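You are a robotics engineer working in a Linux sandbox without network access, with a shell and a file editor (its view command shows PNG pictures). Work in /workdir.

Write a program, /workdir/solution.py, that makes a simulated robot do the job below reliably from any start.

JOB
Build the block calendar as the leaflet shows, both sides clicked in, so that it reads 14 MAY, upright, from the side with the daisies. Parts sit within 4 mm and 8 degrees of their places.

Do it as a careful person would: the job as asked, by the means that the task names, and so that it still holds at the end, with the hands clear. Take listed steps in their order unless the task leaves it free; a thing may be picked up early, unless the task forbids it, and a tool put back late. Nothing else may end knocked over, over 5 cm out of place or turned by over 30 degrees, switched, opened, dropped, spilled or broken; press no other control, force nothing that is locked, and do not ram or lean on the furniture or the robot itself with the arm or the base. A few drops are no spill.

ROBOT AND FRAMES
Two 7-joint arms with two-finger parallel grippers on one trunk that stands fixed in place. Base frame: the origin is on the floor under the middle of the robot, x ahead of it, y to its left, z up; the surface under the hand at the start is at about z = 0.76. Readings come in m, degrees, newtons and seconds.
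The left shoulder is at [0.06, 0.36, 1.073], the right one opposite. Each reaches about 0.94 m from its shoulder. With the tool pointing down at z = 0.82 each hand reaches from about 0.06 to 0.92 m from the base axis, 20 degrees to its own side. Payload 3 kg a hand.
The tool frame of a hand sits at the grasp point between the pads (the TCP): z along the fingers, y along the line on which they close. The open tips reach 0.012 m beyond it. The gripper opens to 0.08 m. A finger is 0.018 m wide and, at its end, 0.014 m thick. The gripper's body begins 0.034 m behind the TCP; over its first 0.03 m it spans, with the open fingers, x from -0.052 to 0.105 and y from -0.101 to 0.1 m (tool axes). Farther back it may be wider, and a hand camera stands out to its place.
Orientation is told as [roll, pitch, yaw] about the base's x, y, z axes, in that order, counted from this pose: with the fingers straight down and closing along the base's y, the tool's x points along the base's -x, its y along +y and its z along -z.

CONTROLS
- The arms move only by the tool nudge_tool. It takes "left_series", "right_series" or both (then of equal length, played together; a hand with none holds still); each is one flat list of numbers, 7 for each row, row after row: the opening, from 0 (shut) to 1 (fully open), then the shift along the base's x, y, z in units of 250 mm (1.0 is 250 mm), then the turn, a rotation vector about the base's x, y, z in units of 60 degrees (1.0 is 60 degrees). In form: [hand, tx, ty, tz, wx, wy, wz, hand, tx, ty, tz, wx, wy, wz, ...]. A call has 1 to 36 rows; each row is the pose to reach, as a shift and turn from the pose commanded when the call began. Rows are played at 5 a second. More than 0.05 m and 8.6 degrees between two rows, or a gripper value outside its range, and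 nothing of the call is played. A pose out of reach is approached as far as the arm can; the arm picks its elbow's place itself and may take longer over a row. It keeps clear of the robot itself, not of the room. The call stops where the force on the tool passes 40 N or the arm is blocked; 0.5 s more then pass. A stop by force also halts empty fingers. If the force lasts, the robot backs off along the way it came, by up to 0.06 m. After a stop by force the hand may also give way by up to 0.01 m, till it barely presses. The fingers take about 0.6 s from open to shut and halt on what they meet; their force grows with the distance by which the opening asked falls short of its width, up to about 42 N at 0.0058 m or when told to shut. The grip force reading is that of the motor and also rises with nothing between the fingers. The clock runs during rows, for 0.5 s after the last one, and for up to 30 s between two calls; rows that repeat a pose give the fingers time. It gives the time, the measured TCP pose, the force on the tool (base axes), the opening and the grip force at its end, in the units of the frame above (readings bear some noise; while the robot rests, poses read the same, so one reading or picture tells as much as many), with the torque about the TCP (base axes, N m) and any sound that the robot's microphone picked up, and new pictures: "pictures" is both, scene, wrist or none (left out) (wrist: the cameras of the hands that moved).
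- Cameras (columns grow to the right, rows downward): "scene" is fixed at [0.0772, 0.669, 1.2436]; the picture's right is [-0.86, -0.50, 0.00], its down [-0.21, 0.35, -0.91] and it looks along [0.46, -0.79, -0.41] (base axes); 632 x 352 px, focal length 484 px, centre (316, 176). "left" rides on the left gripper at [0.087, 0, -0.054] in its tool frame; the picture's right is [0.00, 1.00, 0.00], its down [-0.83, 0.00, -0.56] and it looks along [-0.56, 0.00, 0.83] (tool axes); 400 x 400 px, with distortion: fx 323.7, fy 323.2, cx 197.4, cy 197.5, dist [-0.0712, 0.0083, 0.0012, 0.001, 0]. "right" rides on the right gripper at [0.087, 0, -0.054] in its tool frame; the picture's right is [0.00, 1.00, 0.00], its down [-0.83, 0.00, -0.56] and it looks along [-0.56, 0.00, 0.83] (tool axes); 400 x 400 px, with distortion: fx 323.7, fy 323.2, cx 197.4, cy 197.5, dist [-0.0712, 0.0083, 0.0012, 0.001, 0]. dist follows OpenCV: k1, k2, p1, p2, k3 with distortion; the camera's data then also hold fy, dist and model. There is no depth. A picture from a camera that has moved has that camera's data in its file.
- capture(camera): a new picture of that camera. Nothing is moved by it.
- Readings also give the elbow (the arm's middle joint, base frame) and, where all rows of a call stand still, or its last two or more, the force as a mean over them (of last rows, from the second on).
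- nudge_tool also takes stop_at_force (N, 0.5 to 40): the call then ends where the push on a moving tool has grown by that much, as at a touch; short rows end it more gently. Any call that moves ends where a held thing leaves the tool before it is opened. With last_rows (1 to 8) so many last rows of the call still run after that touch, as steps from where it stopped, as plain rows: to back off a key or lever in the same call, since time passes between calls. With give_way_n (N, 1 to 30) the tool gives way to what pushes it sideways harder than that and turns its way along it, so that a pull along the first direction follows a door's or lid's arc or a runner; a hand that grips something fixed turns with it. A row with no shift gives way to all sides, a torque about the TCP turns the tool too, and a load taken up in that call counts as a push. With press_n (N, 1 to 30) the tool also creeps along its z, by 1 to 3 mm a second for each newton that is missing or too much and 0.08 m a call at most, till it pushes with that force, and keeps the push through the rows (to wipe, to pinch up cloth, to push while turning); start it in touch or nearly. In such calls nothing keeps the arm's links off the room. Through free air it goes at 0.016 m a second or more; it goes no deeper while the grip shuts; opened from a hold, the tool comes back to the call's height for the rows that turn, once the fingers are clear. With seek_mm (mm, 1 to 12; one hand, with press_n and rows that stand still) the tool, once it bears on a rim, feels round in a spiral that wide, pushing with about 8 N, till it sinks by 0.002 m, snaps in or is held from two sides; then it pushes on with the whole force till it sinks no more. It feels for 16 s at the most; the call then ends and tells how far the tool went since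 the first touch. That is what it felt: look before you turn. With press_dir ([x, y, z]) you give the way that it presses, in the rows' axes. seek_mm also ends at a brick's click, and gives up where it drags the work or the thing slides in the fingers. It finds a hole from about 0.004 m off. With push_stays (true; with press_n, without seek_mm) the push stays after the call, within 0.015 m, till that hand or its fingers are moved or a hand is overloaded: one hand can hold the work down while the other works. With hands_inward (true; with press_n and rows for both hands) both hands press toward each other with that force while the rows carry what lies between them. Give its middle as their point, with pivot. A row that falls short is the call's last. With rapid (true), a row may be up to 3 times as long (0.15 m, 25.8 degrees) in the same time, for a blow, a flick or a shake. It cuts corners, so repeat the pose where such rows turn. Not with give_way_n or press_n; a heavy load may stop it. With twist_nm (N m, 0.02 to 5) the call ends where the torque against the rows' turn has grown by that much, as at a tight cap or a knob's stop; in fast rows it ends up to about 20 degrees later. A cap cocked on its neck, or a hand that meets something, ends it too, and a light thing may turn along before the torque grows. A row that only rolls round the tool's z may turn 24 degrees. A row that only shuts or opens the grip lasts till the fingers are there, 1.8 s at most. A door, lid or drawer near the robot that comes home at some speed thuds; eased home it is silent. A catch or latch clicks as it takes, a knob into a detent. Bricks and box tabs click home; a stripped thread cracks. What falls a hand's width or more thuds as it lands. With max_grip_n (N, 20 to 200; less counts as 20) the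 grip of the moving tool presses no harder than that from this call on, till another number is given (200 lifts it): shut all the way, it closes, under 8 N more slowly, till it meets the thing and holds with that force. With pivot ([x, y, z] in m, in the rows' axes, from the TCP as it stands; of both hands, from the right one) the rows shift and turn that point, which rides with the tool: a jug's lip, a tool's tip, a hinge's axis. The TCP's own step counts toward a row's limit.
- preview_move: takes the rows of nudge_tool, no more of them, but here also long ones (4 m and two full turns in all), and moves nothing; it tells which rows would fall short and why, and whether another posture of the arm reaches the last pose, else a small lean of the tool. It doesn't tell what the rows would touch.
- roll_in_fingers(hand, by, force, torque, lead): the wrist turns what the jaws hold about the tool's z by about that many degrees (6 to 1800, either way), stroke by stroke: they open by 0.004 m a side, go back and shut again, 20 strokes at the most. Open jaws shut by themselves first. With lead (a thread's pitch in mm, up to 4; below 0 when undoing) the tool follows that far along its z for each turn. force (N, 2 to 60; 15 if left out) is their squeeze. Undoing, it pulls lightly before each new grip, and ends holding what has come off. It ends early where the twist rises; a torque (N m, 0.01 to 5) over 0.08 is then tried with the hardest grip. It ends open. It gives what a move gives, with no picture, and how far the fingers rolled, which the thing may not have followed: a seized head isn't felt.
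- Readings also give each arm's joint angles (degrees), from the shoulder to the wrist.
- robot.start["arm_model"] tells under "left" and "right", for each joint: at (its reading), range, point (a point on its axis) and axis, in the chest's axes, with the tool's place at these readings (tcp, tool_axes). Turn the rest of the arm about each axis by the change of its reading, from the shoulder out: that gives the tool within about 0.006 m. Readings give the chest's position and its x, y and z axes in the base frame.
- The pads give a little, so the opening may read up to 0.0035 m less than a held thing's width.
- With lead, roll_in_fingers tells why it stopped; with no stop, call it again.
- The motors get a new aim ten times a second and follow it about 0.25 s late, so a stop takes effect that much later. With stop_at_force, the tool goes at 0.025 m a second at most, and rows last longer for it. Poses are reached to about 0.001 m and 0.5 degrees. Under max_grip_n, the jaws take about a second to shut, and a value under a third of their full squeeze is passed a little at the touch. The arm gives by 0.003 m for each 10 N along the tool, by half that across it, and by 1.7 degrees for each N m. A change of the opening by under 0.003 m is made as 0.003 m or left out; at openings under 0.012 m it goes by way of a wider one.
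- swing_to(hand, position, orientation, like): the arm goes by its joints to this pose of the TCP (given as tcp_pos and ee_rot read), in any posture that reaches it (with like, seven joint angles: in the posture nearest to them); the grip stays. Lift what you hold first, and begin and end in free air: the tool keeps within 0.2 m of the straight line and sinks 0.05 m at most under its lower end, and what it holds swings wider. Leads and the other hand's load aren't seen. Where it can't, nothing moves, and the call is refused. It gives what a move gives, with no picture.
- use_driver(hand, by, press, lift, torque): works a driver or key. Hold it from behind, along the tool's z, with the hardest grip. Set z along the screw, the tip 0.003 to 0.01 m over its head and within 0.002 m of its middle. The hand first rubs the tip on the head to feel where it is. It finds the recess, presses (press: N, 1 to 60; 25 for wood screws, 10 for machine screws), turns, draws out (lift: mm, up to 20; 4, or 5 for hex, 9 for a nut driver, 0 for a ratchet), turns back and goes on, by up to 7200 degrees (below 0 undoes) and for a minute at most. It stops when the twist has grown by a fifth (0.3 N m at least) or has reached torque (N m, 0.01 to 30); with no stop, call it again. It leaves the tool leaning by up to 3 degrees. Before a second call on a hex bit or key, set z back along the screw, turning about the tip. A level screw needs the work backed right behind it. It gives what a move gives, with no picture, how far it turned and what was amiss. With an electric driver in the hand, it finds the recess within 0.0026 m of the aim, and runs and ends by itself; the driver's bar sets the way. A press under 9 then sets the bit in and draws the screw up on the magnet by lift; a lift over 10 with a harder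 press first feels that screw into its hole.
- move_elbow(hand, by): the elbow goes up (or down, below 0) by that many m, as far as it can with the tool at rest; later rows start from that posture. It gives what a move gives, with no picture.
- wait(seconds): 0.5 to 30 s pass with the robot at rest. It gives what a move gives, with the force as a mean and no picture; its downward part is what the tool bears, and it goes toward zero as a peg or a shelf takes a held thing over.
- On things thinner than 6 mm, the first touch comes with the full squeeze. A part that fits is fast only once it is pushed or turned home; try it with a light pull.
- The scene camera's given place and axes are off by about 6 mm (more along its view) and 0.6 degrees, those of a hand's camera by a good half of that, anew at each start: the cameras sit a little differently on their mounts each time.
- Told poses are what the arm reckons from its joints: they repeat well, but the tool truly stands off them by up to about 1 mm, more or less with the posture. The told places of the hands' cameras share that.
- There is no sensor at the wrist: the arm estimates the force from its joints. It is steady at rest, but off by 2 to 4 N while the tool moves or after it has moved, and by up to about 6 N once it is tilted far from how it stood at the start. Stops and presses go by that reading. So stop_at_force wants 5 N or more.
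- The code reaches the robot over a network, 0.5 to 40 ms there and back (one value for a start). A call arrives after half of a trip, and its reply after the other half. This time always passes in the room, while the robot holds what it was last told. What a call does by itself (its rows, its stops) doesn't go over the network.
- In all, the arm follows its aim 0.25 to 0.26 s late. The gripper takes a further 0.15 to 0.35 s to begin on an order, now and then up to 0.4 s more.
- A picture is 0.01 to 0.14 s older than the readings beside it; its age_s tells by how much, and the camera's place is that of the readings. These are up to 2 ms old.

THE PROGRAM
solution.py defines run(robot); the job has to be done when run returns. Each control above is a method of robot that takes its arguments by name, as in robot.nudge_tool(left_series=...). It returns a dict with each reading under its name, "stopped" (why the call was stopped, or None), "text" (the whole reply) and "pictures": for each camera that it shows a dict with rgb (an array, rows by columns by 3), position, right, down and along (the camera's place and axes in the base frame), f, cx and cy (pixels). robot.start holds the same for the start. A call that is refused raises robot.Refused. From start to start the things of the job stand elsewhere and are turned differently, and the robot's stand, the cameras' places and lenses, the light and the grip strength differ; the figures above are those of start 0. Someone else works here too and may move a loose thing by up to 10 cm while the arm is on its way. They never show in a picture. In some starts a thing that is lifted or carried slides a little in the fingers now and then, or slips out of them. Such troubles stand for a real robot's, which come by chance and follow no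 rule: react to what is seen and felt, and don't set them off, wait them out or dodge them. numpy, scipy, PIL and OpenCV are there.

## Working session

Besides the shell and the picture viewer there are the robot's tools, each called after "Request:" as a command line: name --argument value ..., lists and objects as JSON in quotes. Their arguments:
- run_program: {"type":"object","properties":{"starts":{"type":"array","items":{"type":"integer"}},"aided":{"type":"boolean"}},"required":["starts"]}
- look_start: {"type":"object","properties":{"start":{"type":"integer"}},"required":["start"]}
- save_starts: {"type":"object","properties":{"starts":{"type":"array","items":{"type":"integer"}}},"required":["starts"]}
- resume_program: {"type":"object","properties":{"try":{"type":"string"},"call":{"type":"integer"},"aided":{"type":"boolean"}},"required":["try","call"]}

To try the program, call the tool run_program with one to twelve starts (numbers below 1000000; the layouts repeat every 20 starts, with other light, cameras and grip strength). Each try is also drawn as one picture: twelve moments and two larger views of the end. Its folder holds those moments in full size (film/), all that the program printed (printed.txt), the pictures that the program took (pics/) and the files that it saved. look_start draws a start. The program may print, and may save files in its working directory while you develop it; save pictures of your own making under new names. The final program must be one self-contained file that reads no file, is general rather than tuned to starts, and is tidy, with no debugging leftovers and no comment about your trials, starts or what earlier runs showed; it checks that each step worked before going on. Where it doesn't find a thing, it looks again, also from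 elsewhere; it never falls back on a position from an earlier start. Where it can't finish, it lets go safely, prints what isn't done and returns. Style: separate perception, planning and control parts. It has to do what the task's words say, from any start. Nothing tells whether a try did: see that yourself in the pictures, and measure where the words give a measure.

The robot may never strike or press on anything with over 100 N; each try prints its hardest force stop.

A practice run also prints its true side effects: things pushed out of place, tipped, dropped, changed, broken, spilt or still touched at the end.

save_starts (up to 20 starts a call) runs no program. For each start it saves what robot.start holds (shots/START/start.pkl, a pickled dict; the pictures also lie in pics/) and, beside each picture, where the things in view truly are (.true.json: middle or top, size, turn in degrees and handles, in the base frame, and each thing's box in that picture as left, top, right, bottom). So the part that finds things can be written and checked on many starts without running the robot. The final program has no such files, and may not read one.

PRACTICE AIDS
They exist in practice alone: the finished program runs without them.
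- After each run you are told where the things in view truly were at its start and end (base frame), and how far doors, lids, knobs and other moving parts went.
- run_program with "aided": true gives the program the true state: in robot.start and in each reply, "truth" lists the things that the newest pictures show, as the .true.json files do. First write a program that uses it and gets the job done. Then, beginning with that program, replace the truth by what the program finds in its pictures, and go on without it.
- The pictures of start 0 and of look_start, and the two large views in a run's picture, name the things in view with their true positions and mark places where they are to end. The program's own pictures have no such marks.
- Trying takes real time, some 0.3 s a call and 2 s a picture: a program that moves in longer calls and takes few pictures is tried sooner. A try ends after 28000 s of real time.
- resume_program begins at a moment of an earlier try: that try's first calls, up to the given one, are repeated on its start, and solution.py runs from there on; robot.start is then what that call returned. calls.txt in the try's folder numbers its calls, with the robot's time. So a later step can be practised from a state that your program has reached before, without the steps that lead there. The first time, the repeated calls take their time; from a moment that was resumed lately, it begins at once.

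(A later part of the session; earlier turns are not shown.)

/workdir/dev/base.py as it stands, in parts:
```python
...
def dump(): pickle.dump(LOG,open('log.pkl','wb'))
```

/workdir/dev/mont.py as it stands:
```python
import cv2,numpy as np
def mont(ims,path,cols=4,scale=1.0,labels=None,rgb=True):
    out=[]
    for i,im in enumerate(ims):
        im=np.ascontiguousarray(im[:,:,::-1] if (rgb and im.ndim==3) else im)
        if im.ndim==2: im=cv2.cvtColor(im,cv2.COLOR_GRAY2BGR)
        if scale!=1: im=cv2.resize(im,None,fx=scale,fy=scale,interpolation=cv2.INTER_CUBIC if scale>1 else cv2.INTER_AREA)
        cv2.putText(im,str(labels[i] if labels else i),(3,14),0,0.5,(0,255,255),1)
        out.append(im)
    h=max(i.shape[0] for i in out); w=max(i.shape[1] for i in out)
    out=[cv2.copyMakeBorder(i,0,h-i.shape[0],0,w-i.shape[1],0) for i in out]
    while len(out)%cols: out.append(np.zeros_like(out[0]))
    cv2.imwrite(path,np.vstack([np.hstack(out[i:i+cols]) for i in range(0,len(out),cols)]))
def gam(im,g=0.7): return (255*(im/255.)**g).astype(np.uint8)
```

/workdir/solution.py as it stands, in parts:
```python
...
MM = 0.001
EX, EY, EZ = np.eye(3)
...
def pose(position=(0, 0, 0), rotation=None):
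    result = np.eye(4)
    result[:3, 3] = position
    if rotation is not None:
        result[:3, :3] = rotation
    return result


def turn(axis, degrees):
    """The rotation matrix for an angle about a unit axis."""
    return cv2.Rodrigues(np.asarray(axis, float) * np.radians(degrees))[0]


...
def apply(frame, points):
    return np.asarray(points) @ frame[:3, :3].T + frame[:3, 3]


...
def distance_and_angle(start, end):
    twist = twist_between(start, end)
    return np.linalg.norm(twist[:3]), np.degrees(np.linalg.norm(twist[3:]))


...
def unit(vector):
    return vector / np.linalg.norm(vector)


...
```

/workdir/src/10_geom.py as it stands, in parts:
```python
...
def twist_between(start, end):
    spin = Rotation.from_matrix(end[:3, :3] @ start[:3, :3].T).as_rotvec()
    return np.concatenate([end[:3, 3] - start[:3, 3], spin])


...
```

View /workdir/dev/m.png

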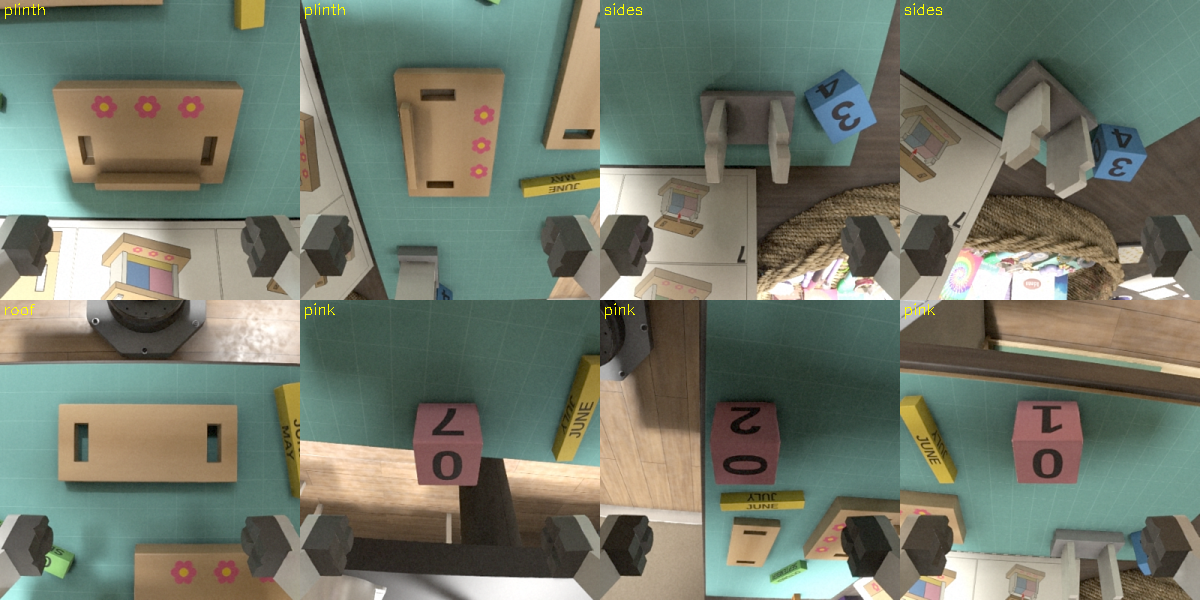

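View /workdir/dev/leaf.png

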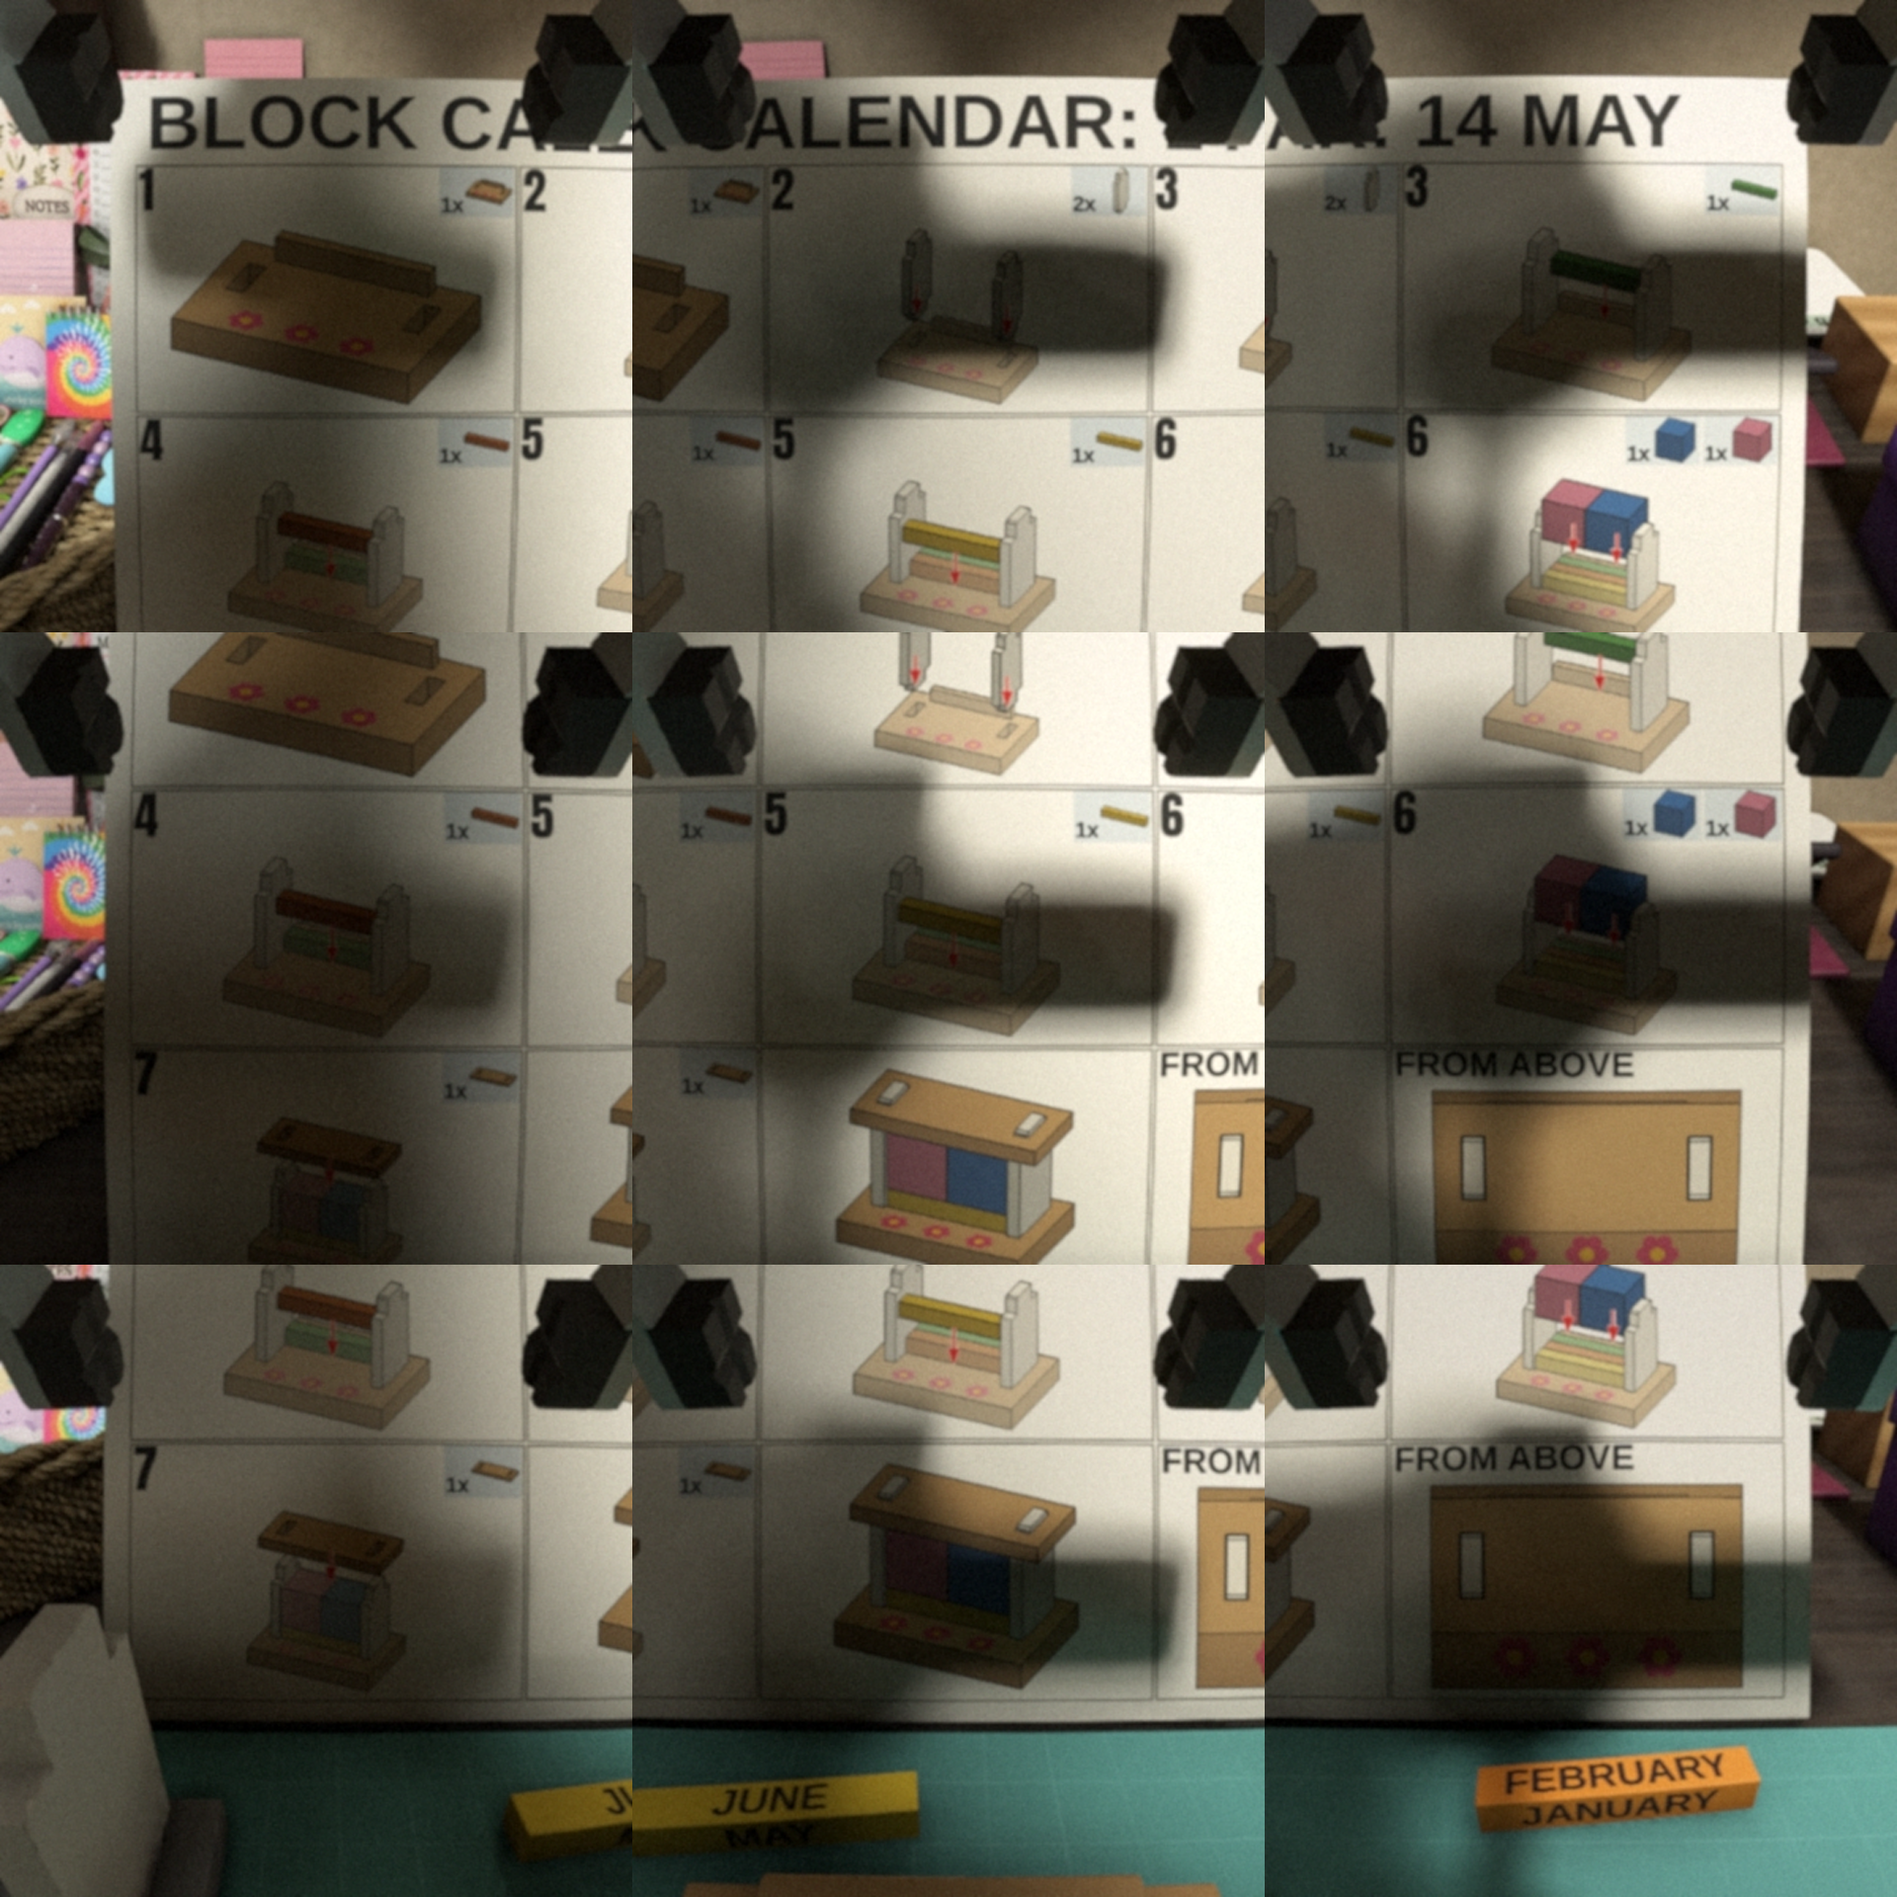

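```bash
cd /workdir; df -h . | tail -1; head -c 1800 runs/009_start8/calls.txt; echo; grep -n "fall short" -r runs/*/printed.txt | head -5 | cut -c1-900; grep -n -i "stop" runs/007_start19/printed.txt | head -8 | cut -c1-700; fc-list | grep -i -E "liberation|arial|dejavu" | head
```

```text
/dev/vda        252G  1.6G   80G   2% /
1 2.1 s nudge_tool
2 5.1 s nudge_tool
3 6.0 s nudge_tool
4 7.5 s wait
5 8.2 s nudge_tool
6 9.0 s nudge_tool
7 9.7 s nudge_tool
8 10.4 s nudge_tool
9 11.1 s nudge_tool
10 11.8 s nudge_tool
11 12.6 s nudge_tool
12 13.3 s nudge_tool
13 14.0 s nudge_tool
14 14.8 s nudge_tool
15 15.5 s nudge_tool
16 16.2 s nudge_tool
17 16.9 s nudge_tool
18 19.8 s nudge_tool
19 21.4 s nudge_tool
20 22.3 s nudge_tool
21 23.8 s wait
22 24.5 s nudge_tool
23 25.2 s nudge_tool
24 26.0 s nudge_tool
25 26.7 s nudge_tool
26 27.4 s nudge_tool
27 28.1 s nudge_tool
28 28.9 s nudge_tool
29 29.6 s nudge_tool
30 30.3 s nudge_tool
31 31.0 s nudge_tool
32 31.8 s nudge_tool
33 32.5 s nudge_tool
34 33.2 s nudge_tool
35 36.1 s nudge_tool

runs/006_start19/printed.txt:2:{'stopped': None, 'text': 'left hand would fall short: row 1 (row 1: the arm is stretched; short by 0.141 m and 0.0 degrees; no clear posture reaches the last pose from here)', 'left hand would fall short': 'row 1 (row 1: the arm is stretched; short by 0.141 m and 0.0 degrees; no clear posture reaches the last pose from here)', 'truth': [{'name': 'green month bar', 'centre': [0.638, -0.077, 0.772], 'size': [0.076, 0.012, 0.012], 'yaw': -113.0, 'tilt': 0, 'foot_top_z': [0.766, 0.778]}, {'name': 'orange month bar', 'centre': [0.696, -0.249, 0.772], 'size': [0.076, 0.012, 0.012], 'yaw': -83.0, 'tilt': 0, 'foot_top_z': [0.766, 0.778]}, {'name': 'yellow month bar', 'centre': [0.568, 0.11, 0.772], 'size': [0.076, 0.012, 0.012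], 'yaw': 10.0, 'tilt': 0, 'foot_top_z': [0.766, 0.778]}, {'name': 'pink date cube', 'centre': [0.543, 0.192, 0.785], 'size': [0.038, 0.038,
runs/006_start19/printed.txt:3:{'stopped': None, 'text': 'left hand would fall short: row 2 (row 2: joint 2, 7 at its end (1 is at the shoulder); short by 0.001 m and 6.0 degrees; another posture of the arm reaches the last pose)', 'left hand would fall short': 'row 2 (row 2: joint 2, 7 at its end (1 is at the shoulder); short by 0.001 m and 6.0 degrees; another posture of the arm reaches the last pose)', 'truth': [{'name': 'green month bar', 'centre': [0.638, -0.077, 0.772], 'size': [0.076, 0.012, 0.012], 'yaw': -113.0, 'tilt': 0, 'foot_top_z': [0.766, 0.778]}, {'name': 'orange month bar', 'centre': [0.696, -0.249, 0.772], 'size': [0.076, 0.012, 0.012], 'yaw': -83.0, 'tilt': 0, 'foot_top_z': [0.766, 0.778]}, {'name': 'yellow month bar', 'centre': [0.568, 0.11, 0.772], 'size': [0.076, 0.012, 0.012], 'yaw': 10.0, 'tilt': 0, 'foot_top_z': [0.766, 0.778]}, {'name': 'pink date cube', 'centre
13:touch 74.6 [0.6851, 0.1053, 0.8371] [0.1, 0.0, 0.1] F [-0.6, 0.0, 1.1] M [0.14, -0.04, -0.09] gap 0.008 35.1 stopped in row 6 (left hand): the force on the tool changed by as much as was asked; the commanded pose now lies on the row's line, as far along as the tool got {'stopped in row 6 (left hand)': "the force on the tool changed by as much as was asked; the commanded pose now lies on the row's line, as far along as the tool got"}
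14:seek 80.6 [0.6847, 0.102, 0.8268] [0.0, 0.2, 0.1] F [-1.8, 0.8, 2.2] M [0.1, -0.17, -0.04] gap 0.008 35.2 stopped in row 3 (left hand): it sank and bears again, or is held from two sides; the commanded pose is now the measured one {'the left tool went since the first touch': [-0.0005, -0.0031, -0.0104], 'heard': 'snap', 'stopped in row 3 (left hand)': 'it sank and bears again, or is held from two sides; the commanded pose is now the measured one'}
19:drag 83.7 [0.6859, 0.1014, 0.8265] [-0.2, -0.3, 0.0] F [-1.6, 1.0, 2.0] M [-0.09, -0.07, -0.09] gap 0.008 34.9 stopped in row 4 (left hand): the force on the tool changed by as much as was asked; the commanded pose now lies on the row's line, as far along as the tool got {'stopped in row 4 (left hand)': "the force on the tool changed by as much as was asked; the commanded pose now lies on the row's line, as far along as the tool got"}bash: fc-list: command not found
```

```bash
cd /workdir; cat > src/30_plan_arm.py <<'EOF'


# ======================================================================================
# Planning
# ======================================================================================

def wrapped(angle):
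    """An angle in radians, brought within half a turn of zero."""
    return (angle + np.pi) % (2 * np.pi) - np.pi


def tool_yaw(frames):
    """How far each tool pose is turned about the vertical, in radians."""
    turned = frames[..., :3, :3] @ TOOL_DOWN
    return np.arctan2(turned[..., 1, 0] - turned[..., 0, 1], turned[..., 0, 0] + turned[..., 1, 1])


def tool_pose(position, yaw, lean=0.0, sway=0.0):
    """A tool that points down at a yaw, then leans about its y and sways about its x."""
    return pose(position, turn(EZ, yaw) @ TOOL_DOWN @ turn(EY, lean) @ turn(EX, sway))


class Kinematics:
    """An arm's chain of joints. It tells what is in reach with the elbow kept upright."""

    FREE = [0, 1, 3, 4, 5, 6]
    USED = np.radians([(-120, 120), (-70, 90), (0, 0), (34, 165), (-110, 110), (12, 165),
                       (-200, 110)])

    def __init__(self, model, chest):
        self.points = apply(chest, model["point"])
        self.axes = np.array([chest[:3, :3] @ unit(np.array(axis)) for axis in model["axis"]])
        self.rest = np.radians(model["at"])
        axes = Rotation.from_matrix(np.array(model["tool_axes"]).T).as_matrix()
        self.tool = chest @ pose(model["tcp"], axes)
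        self.shoulder = self.points[0]

    def _bearing(self, frames):
        way = frames[..., :3, 3] - self.shoulder
        return np.arctan2(way[..., 1], way[..., 0])

    def wrist_yaw(self, frames):
        """The tool's yaw, counted the way round that the last joint can turn."""
        middle = (tool_yaw(self.tool) + self._bearing(frames) - self._bearing(self.tool)
                  + np.sign(self.axes[6, 2]) * (self.USED[6].mean() - self.rest[6]))
        return middle + wrapped(tool_yaw(frames) - middle)

    def _forward(self, angles):
        """The tool's rotations, positions and Jacobians."""
        rotation = np.broadcast_to(np.eye(3), (len(angles), 3, 3))
        origin = np.zeros((len(angles), 3))
        axes, points = [], []
        for axis, point, angle in zip(self.axes, self.points, (angles - self.rest).T):
            axes.append(rotation @ axis)
            points.append(rotation @ point + origin)
            skew = np.cross(np.eye(3), axis)
            rotation = rotation @ (np.eye(3) + np.multiply.outer(np.sin(angle), skew)
                                   + np.multiply.outer(1 - np.cos(angle), skew @ skew))
            origin = points[-1] - rotation @ point
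        position = rotation @ self.tool[:3, 3] + origin
        axes, points = np.stack(axes, 1), np.stack(points, 1)
        jacobian = np.concatenate([np.cross(axes, position[:, None] - points), axes], 2)
        return rotation @ self.tool[:3, :3], position, jacobian.transpose(0, 2, 1)

    def solve(self, frames):
        """The joint angles for each pose, and whether they reach it."""
        swing = self._bearing(frames) - self._bearing(self.tool)
        angles = np.tile(np.radians([0.0, 30, 0, 90, 0, 60, 0]), (len(frames), 1))
        angles[:, 0] = self.rest[0] + self.rest[2] + np.sign(self.axes[0, 2]) * swing
        angles[:, 6] = self.rest[6] + np.sign(self.axes[6, 2]) * (
            self.wrist_yaw(frames) - tool_yaw(self.tool) - swing)
        for _ in range(9):
            rotation, position, jacobian = self._forward(angles)
            spin = np.cross(rotation, frames[:, :3, :3], axis=1).sum(2) / 2
            error = np.hstack([frames[:, :3, 3] - position, spin])
            slopes = jacobian[:, :, self.FREE].transpose(0, 2, 1)
            step = np.linalg.solve(slopes @ slopes.transpose(0, 2, 1) + 1e-5 * np.eye(6),
                                   slopes @ error[..., None])[..., 0]
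            angles[:, self.FREE] += step / np.maximum(np.abs(step).max(1, keepdims=True) / 0.6, 1)
        return angles, np.abs(error).max(1) < 2 * MM

    def room(self, frames):
        """By how many degrees the joints stay within their use; below 0 out of reach."""
        frames = np.asarray(frames).reshape(-1, 4, 4)
        if not len(frames):
            return np.zeros(0)
        angles, reached = self.solve(frames)
        room = np.minimum(angles - self.USED[:, 0], self.USED[:, 1] - angles)[:, self.FREE]
        return np.where(reached, np.degrees(room.min(1)), -90.0)

    def between(self, start, end, shares):
        """Poses on the straight way between two poses, turning as the wrist can."""
        ends = np.array([start, end])
        yaws = self.wrist_yaw(ends)
        spins = Rotation.from_rotvec(np.outer(yaws, EZ))
        tilts = (spins.inv() * Rotation.from_matrix(ends[:, :3, :3] @ TOOL_DOWN)).as_rotvec()
        mix = np.column_stack([1 - shares, shares])
        rotations = Rotation.from_rotvec(np.outer(mix @ yaws, EZ)) * Rotation.from_rotvec(
            mix @ tilts)
        frames = np.tile(np.eye(4), (len(shares), 1, 1))
        frames[:, :3, :3] = rotations.as_matrix() @ TOOL_DOWN
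        frames[:, :3, 3] = mix @ ends[:, :3, 3]
        return frames

    def steps(self, start, end, stride, angle):
        """How many steps of at most that stride and angle the way takes."""
        ends = np.array([start, end])
        yaw = np.degrees(np.abs(np.diff(self.wrist_yaw(ends))[0]))
        own = [turn(EZ, -np.degrees(tool_yaw(frame))) @ frame[:3, :3] for frame in ends]
        tilt = distance_and_angle(pose(rotation=own[0]), pose(rotation=own[1]))[1]
        length = np.linalg.norm(end[:3, 3] - start[:3, 3])
        return max(1, int(np.ceil(max(length / stride, (yaw + tilt) / angle))))

    def along(self, waypoints, stride=0.012, angle=6.0):
        """Closely spaced poses along the waypoints, without the first one."""
        legs = []
        for start, end in zip(waypoints, waypoints[1:]):
            count = self.steps(start, end, stride, angle)
            legs.append(self.between(start, end, np.arange(1, count + 1) / count))
        return np.concatenate(legs)
EOF
cat > dev/build.py <<'EOF'
#!/usr/bin/env python3
"""build.py [extra dev files...] : concatenates src/*.py (+ extras) into solution.py"""
import sys,glob
def source(extras=()):
    return ''.join(open(f).read() for f in sorted(glob.glob('/workdir/src/*.py')))+''.join('\n\n'+open(f).read() for f in extras)
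if __name__=='__main__':
    open('/workdir/solution.py','w').write(source(sys.argv[1:]))
EOF
cat > dev/lib.py <<'EOF'
import sys,glob,pickle,json,time,os
sys.path.insert(0,'/workdir/dev')
for _f in sorted(glob.glob('/workdir/src/*.py')): exec(compile(open(_f).read(),_f,'exec'))
from mont import *
np.set_printoptions(precision=3,suppress=True,linewidth=160)
EOF
cat > /tmp/t.py <<'EOF'
exec(open('/workdir/dev/lib.py').read())
s=pickle.load(open('/workdir/shots/0/start.pkl','rb'))
chest=pose(s['chest position'],np.array(s['chest axes']).T)
for h in('left','right'):
    K=Kinematics(s['arm_model'][h],chest)
    print(np.degrees(K.solve(K.tool[None])[0]),np.degrees(K.rest))
    sg=1 if h=='left' else -1
    for r in (.2,.3,.5,.7,.78,.8,.82):
        F=np.array([tool_pose((.06+r,.36*sg,.79),y) for y in range(-180,180,30)])
        print(r,K.room(F).round(0),np.degrees(K.solve(F)[0][6]).round(0))
    F=np.array([tool_pose((np.random.uniform(.4,.85),np.random.uniform(-.4,.4),np.random.uniform(.78,1)),np.random.uniform(-180,180),np.random.uniform(-45,45),np.random.uniform(-20,20)) for i in range(3000)])
    t=time.time();r=K.room(F);print(time.time()-t,(r>0).mean(),(r==-90).mean())
    print(np.degrees(K.wrist_yaw(np.array([tool_pose((.6,0,.8),y) for y in range(-180,180,30)]))))
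EOF
python3 /tmp/t.py
```

```text
[[ 21.273 -12.169   0.    126.645   0.036  65.597  21.299]] [ 13.6  -12.27   7.2  126.64   1.71  65.62  19.97]
0.2 [-23. -23. -23. -23. -23. -23. -23. -23. -23. -23. -23. -23.] [ -0.   0.   0. 188.   0.  -8.  -0.]
0.3 [-10. -10. -10. -10. -10. -10. -10. -10. -10. -10. -10. -10.] [ -0.   6.   0. 172.  -0.   2.  -0.]
0.5 [  8.   8.   8.   8.   8.   8.   8.   8.   8.   8. -10. -10.] [ -0.  24.   0. 136.   0.  20.  -0.]
0.7 [ 20.  31.  31.  31.  31.  31.  31.  31.  31.  20. -10. -10.] [-0. 48.  0. 89.  0. 43. -0.]
0.78 [ 20.  22.  22.  22.  22.  22.  22.  22.  22.  20. -10. -10.] [-0. 66.  0. 56.  0. 58. -0.]
0.8 [  4.   4.   4.   4.   4.   4.   4.   4.   4.   4. -10. -10.] [-0. 75.  0. 38.  0. 67. -0.]
0.82 [-90. -90. -90. -90. -90. -90. -90. -90. -90. -90. -90. -90.] [-0. 97.  0. -1.  0. 85. -0.]
0.09040951728820801 0.5223333333333333 0.31433333333333335
[-180. -150. -120.  -90.  -60.  -30.   -0.   30.   60.   90. -240. -210.]
[[ 23.634  -4.115   0.    128.66    0.006  55.459  23.627]] [ 18.71  -4.13   4.86 128.66   0.43  55.46  23.31]
0.2 [-23. -23. -23. -23. -23. -23. -23. -23. -23. -23. -23. -23.] [  0.   0.   0. 188.   0.  -8.   0.]
0.3 [-10. -10. -10. -10. -10. -10. -10. -10. -10. -10. -10. -10.] [  0.   6.   0. 172.  -0.   2.   0.]
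0.5 [  8. -10. -10.   8.   8.   8.   8.   8.   8.   8.   8.   8.] [  0.  24.   0. 136.   0.  20.  -0.]
0.7 [ 20. -10. -10.  20.  31.  31.  31.  31.  31.  31.  31.  31.] [ 0. 48.  0. 89.  0. 43. -0.]
0.78 [ 20. -10. -10.  20.  22.  22.  22.  22.  22.  22.  22.  22.] [ 0. 66.  0. 56. -0. 58. -0.]
0.8 [  4. -10. -10.   4.   4.   4.   4.   4.   4.   4.   4.   4.] [ 0. 75.  0. 38. -0. 67. -0.]
0.82 [-90. -90. -90. -90. -90. -90. -90. -90. -90. -90. -90. -90.] [ 0. 99.  0. -5. -0. 86. -0.]
0.07930970191955566 0.5206666666666667 0.31566666666666665
[180. 210. 240. -90. -60. -30.   0.  30.  60.  90. 120. 150.]
```

```bash
cd /workdir; python3 - <<'EOF'
import re
p='src/30_plan_arm.py'; s=open(p).read()
s=s.replace('''    FREE = [0, 1, 3, 4, 5, 6]
    USED = np.radians([(-120, 120), (-70, 90), (0, 0), (34, 165), (-110, 110), (12, 165),
                       (-200, 110)])''','''    USED = np.radians([(-120, 120), (-70, 90), (-60, 60), (34, 167), (-100, 100), (-24, 165),
                       (-199, 109)])''')
s=s.replace('''            slopes = jacobian[:, :, self.FREE].transpose(0, 2, 1)
            step = np.linalg.solve(slopes @ slopes.transpose(0, 2, 1) + 1e-5 * np.eye(6),
                                   slopes @ error[..., None])[..., 0]
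            angles[:, self.FREE] += step / np.maximum(np.abs(step).max(1, keepdims=True) / 0.6, 1)''','''            slopes = jacobian.transpose(0, 2, 1)
            step = (slopes @ np.linalg.solve(jacobian @ slopes + 1e-5 * np.eye(6),
                                             error[..., None]))[..., 0]
            angles += step / np.maximum(np.abs(step).max(1, keepdims=True) / 0.5, 1)''')
s=s.replace("self.USED[:, 1] - angles)[:, self.FREE]","self.USED[:, 1] - angles)")
s=s.replace('''    """An arm's chain of joints. It tells what is in reach with the elbow kept upright."""''','''    """An arm's chain of joints. It tells what is in reach with the elbow about upright."""''')
open(p,'w').write(s)
EOF
python3 /tmp/t.py | head -10
cat > dev/t_prev.py <<'EOF'
import pickle
def run(robot):
    s=robot.start; chest=pose(s['chest position'],np.array(s['chest axes']).T)
    rng=np.random.default_rng(0); out=[]
    robot.nudge_tool(right_series=[v for i in range(1,9) for v in (1,-.05*i,-.16*i,0,0,0,0)])
    h='left'; K=Kinematics(s['arm_model'][h],chest)
    T=pose(s[h+'_tcp_pos'],Rotation.from_euler('xyz',s[h+'_ee_rot'],degrees=True).as_matrix()@TOOL_DOWN)
    import time
    while len(out)<150:
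        G=tool_pose((rng.uniform(.4,.88),rng.uniform(-.3,.42),rng.uniform(.78,.95)),rng.uniform(-180,180),rng.uniform(-45,45),rng.uniform(-25,25)*rng.integers(2))
        r=K.room(G)[0]
        if r>25 and rng.random()<.7: continue
        if r==-90 and rng.random()<.8: continue
        F=K.between(T,G,np.arange(1,9)/8)
        rows=[]
        for f in F:
            tw=twist_between(T,f); rows+=[1,*(tw[:3]/.25),*(np.degrees(tw[3:])/60)]
        t=time.time()
        try: rep=robot.preview_move(left_series=[float(v) for v in rows]); txt=rep['text']
        except robot.Refused as e: txt='REFUSED '+str(e)
        out.append((G,r,K.room(F).min(),np.degrees(K.solve(G[None])[0][0]),txt))
    pickle.dump(out,open('prev.pkl','wb'))
EOF
python3 dev/build.py dev/t_prev.py
```

```text
[[ 21.179 -12.169   0.088 126.645   0.056  65.597  21.283]] [ 13.6  -12.27   7.2  126.64   1.71  65.62  19.97]
0.2 [-21. -21. -21. -21. -21. -21. -21. -21. -21. -21. -21. -21.] [ -0.   0.   0. 188.   0.  -8.  -0.]
0.3 [ -5.  -5.  -5.  -5.  -5.  -5.  -5.  -5.  -5.  -5. -11. -11.] [ -0.   6.   0. 172.  -0.   2.   0.]
0.5 [ 19.  31.  31.  31.  31.  31.  31.  31.  31.  19. -11. -11.] [ -0.  24.  -0. 136.   0.  20.  -0.]
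0.7 [ 19.  42.  42.  42.  42.  42.  42.  42.  42.  19. -11. -11.] [ 0. 48. -0. 89.  0. 43. -0.]
0.78 [ 19.  22.  22.  22.  22.  22.  22.  22.  22.  19. -11. -11.] [-0. 66. -0. 56.  0. 58. -0.]
0.8 [  4.   4.   4.   4.   4.   4.   4.   4.   4.   4. -11. -11.] [-0. 75. -0. 38.  0. 67. -0.]
0.82 [-90. -90. -90. -90. -90. -90. -90. -90. -90. -90. -90. -90.] [-0. 95. -0.  1.  0. 83. -0.]
0.07289314270019531 0.5543333333333333 0.30233333333333334
[-180. -150. -120.  -90.  -60.  -30.   -0.   30.   60.   90. -240. -210.]
```

Request:
run_program --starts '[8]' --aided true

```text
start 8: the program ran to its end; ended at 8 s after 151 calls; force stops 0; side effects: none; picture: runs/010_start8/film.png
truly, at the start (base frame, m): green month bar middle [0.652, -0.359, 0.772], turned 111.0 degrees; orange month bar middle [0.788, -0.332, 0.772], turned 110.0 degrees; yellow month bar middle [0.724, -0.333, 0.772], turned -56.0 degrees; pink date cube middle [0.801, -0.221, 0.785], turned 139.0 degrees; blue date cube middle [0.742, 0.212, 0.785], turned 90.0 degrees; calendar roof middle [0.672, -0.105, 0.771], turned 97.0 degrees; calendar side middle [0.815, 0.133, 0.809], turned -90.0 degrees; calendar side middle [0.815, 0.087, 0.809], turned -90.0 degrees; teal work board middle [0.745, -0.09, 0.77], turned -90.0 degrees; calendar plinth middle [0.777, -0.09, 0.78], turned -90.0 degrees
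truly, at the end (base frame, m): green month bar middle [0.652, -0.359, 0.772], turned 111.0 degrees; orange month bar middle [0.788, -0.332, 0.772], turned 110.0 degrees; yellow month bar middle [0.724, -0.333, 0.772], turned -56.0 degrees; pink date cube middle [0.801, -0.221, 0.785], turned 139.0 degrees; blue date cube middle [0.742, 0.212, 0.785], turned 90.0 degrees; calendar roof middle [0.672, -0.105, 0.771], turned 97.0 degrees; calendar side middle [0.815, 0.133, 0.809], turned -90.0 degrees; calendar side middle [0.815, 0.087, 0.809], turned -90.0 degrees; teal work board middle [0.745, -0.09, 0.77], turned -90.0 degrees; calendar plinth middle [0.777, -0.09, 0.78], turned -90.0 degrees
```

```bash
cd /workdir; cat > /tmp/t.py <<'EOF'
exec(open('/workdir/dev/lib.py').read())
out=pickle.load(open('runs/010_start8/prev.pkl','rb'))
n=0
for G,r,rm,q,txt in sorted(out,key=lambda o:o[2]):
    short='short' in txt and 'would fall short' in txt
    if short!=(rm<0) or 'REFUSED' in txt: print('%5.0f %5.0f'%(r,rm),G[:3,3],q.round(0),txt[:150])
    else: n+=1
print(n,sum(o[2]>0 for o in out))
EOF
python3 /tmp/t.py
```

```text
  -97   -97 [0.425 0.298 0.848] [  13.    0.    4.  160.   87.   11. -296.] every row is in reach
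  -91   -91 [0.631 0.218 0.938] [ -14.   14.   27.  129.   72.   26. -290.] every row is in reach
  -55   -55 [0.518 0.219 0.811] [ -46.   46.   61.  152.   27.  -31. -254.] every row is in reach
  -50   -50 [ 0.59  -0.065  0.822] [ 55.  44. -13.  94. -25.  47. 159.] every row is in reach
  -41   -41 [0.672 0.41  0.853] [ 20.  35. -17. 107. -40.  54. 150.] every row is in reach
  -35   -35 [0.739 0.2   0.854] [ 21.  45.  -5.  83. -13.  60. 144.] every row is in reach
  -35   -35 [0.609 0.408 0.853] [ 15.  34. -10. 106. -30.  71. 144.] every row is in reach
  -26   -26 [0.677 0.086 0.894] [ 40.  44. -10.  82. -26.  73. 135.] every row is in reach
  -26   -26 [0.764 0.058 0.87 ] [ 29.  51.  -5.  73. -12.  53. 135.] every row is in reach
  -22   -22 [0.588 0.341 0.819] [ 55.  35. -53. 134. -74.   3. 131.] every row is in reach
  -21   -21 [ 0.405 -0.037  0.793] [ 63.  28. -10. 126. -25.  36. 130.] every row is in reach
  -20   -20 [0.508 0.101 0.911] [ 40.   9.  -7. 135. -25.  37. 129.] every row is in reach
  -19   -19 [0.484 0.169 0.814] [-41.  51.  56. 157.   8. -43. -62.] every row is in reach
  -14   -14 [0.596 0.013 0.871] [ 50.  36. -12. 100. -28.  57. 123.] every row is in reach
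  -14   -14 [ 0.487 -0.187  0.888] [ 63.  60.  -6.  52. -20.  96. 123.] every row is in reach
  -10   -10 [0.618 0.367 0.902] [ 62.  37. -70. 141. -49. -22. -93.] every row is in reach
   -9    -9 [0.611 0.124 0.802] [ 31.  42.  -4.  96. -11.  64. 118.] every row is in reach
   -7    -7 [0.662 0.332 0.892] [ 45.  26. -43. 126. -72.  13. 116.] every row is in reach
   -7    -7 [ 0.511 -0.196  0.907] [ 54.  41.  -2.  82.  -5.  60. 116.] every row is in reach
   -6    -6 [ 0.683 -0.07   0.812] [ 47.  60. -10.  66. -22.  59. 115.] every row is in reach
   -4    -4 [0.74  0.038 0.785] [  21.   79.    6.   30.    6.   85. -143.] every row is in reach
   -4    -4 [0.425 0.417 0.852] [ -8.  -2.  -4. 162. -63.  17. 113.] every row is in reach
   -3    -3 [0.432 0.257 0.92 ] [  5. -15.   8. 170. -19.   3.  -3.] every row is in reach
   -3    -3 [0.481 0.374 0.912] [  5.  -7.  -5. 156. -64.  27. 112.] every row is in reach
   -2    -2 [ 0.727 -0.101  0.923] [ 23.  71.  12.  32.  26.  80. -77.] every row is in reach
   -0    -0 [0.437 0.254 0.801] [ 25.  12. -11. 156. -30.  13. 109.] every row is in reach
    1     1 [0.535 0.226 0.877] [  17.   11.   -1.  136.   -2.   37. -198.] left hand would fall short: row 7, 8 (row 7: joint 2, 7 at its end (1 is at the shoulder); short by 0.002 m and 20.0 degrees; another posture of the a
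    1     1 [0.832 0.165 0.849] [  12.   53.    3.   76.    4.   35. -198.] left hand would fall short: row 7, 8 (row 7: joint 7 at its end (1 is at the shoulder); short by 0.005 m and 39.0 degrees; another posture of the arm 
    2     2 [0.511 0.169 0.825] [  28.   23.   -3.  125.   -9.   51. -197.] left hand would fall short: row 7, 8 (row 7: joint 2, 7 at its end (1 is at the shoulder); short by 0.002 m and 16.0 degrees; another posture of the a
    4     4 [0.766 0.151 0.941] [   9.   51.    5.   59.   14.   81. -195.] left hand would fall short: row 8 (row 8: joint 7 at its end (1 is at the shoulder); short by 0.003 m and 33.0 degrees; another posture of the arm rea
    8     8 [0.519 0.354 0.781] [  -5.   32.    2.  119.    8.   62. -191.] left hand would fall short: row 8 (row 8: joint 2, 7 at its end (1 is at the shoulder); short by 0.001 m and 9.0 degrees; another posture of the arm r
   16    16 [0.849 0.193 0.842] [  20.   53.  -10.   85.   -9.    9. -183.] left hand would fall short: row 7, 8 (row 7: joint 7 at its end (1 is at the shoulder); short by 0.005 m and 36.0 degrees; another posture of the arm 
   16    16 [0.677 0.072 0.868] [  35.   42.   -7.   87.  -17.   61. -183.] left hand would fall short: row 7, 8 (row 7: joint 2, 7 at its end (1 is at the shoulder); short by 0.003 m and 39.0 degrees; another posture of the a
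   19    19 [0.603 0.122 0.801] [  24.   31.    0.  128.    0.    5. -180.] left hand would fall short: row 8 (row 8: joint 7 at its end (1 is at the shoulder); short by 0.001 m and 6.0 degrees; another posture of the arm reac
   19    19 [ 0.529 -0.034  0.924] [ 76.  21. -41. 129. -52.   3. -89.] left hand would fall short: row 8 (row 8: joint 7 at its end (1 is at the shoulder); short by 0.003 m and 33.0 degrees; another posture of the arm rea
   23    23 [0.591 0.059 0.814] [  30.   46.   -0.   86.   -1.   75. -176.] left hand would fall short: row 7, 8 (row 7: joint 2, 7 at its end (1 is at the shoulder); short by 0.005 m and 51.0 degrees; another posture of the a
   40    40 [0.681 0.39  0.902] [  14.   23.  -14.  117.  -32.   36. -159.] left hand would fall short: row 8 (row 8: joint 2, 7 at its end (1 is at the shoulder); short by 0.002 m and 16.0 degrees; another posture of the arm 
113 91
```

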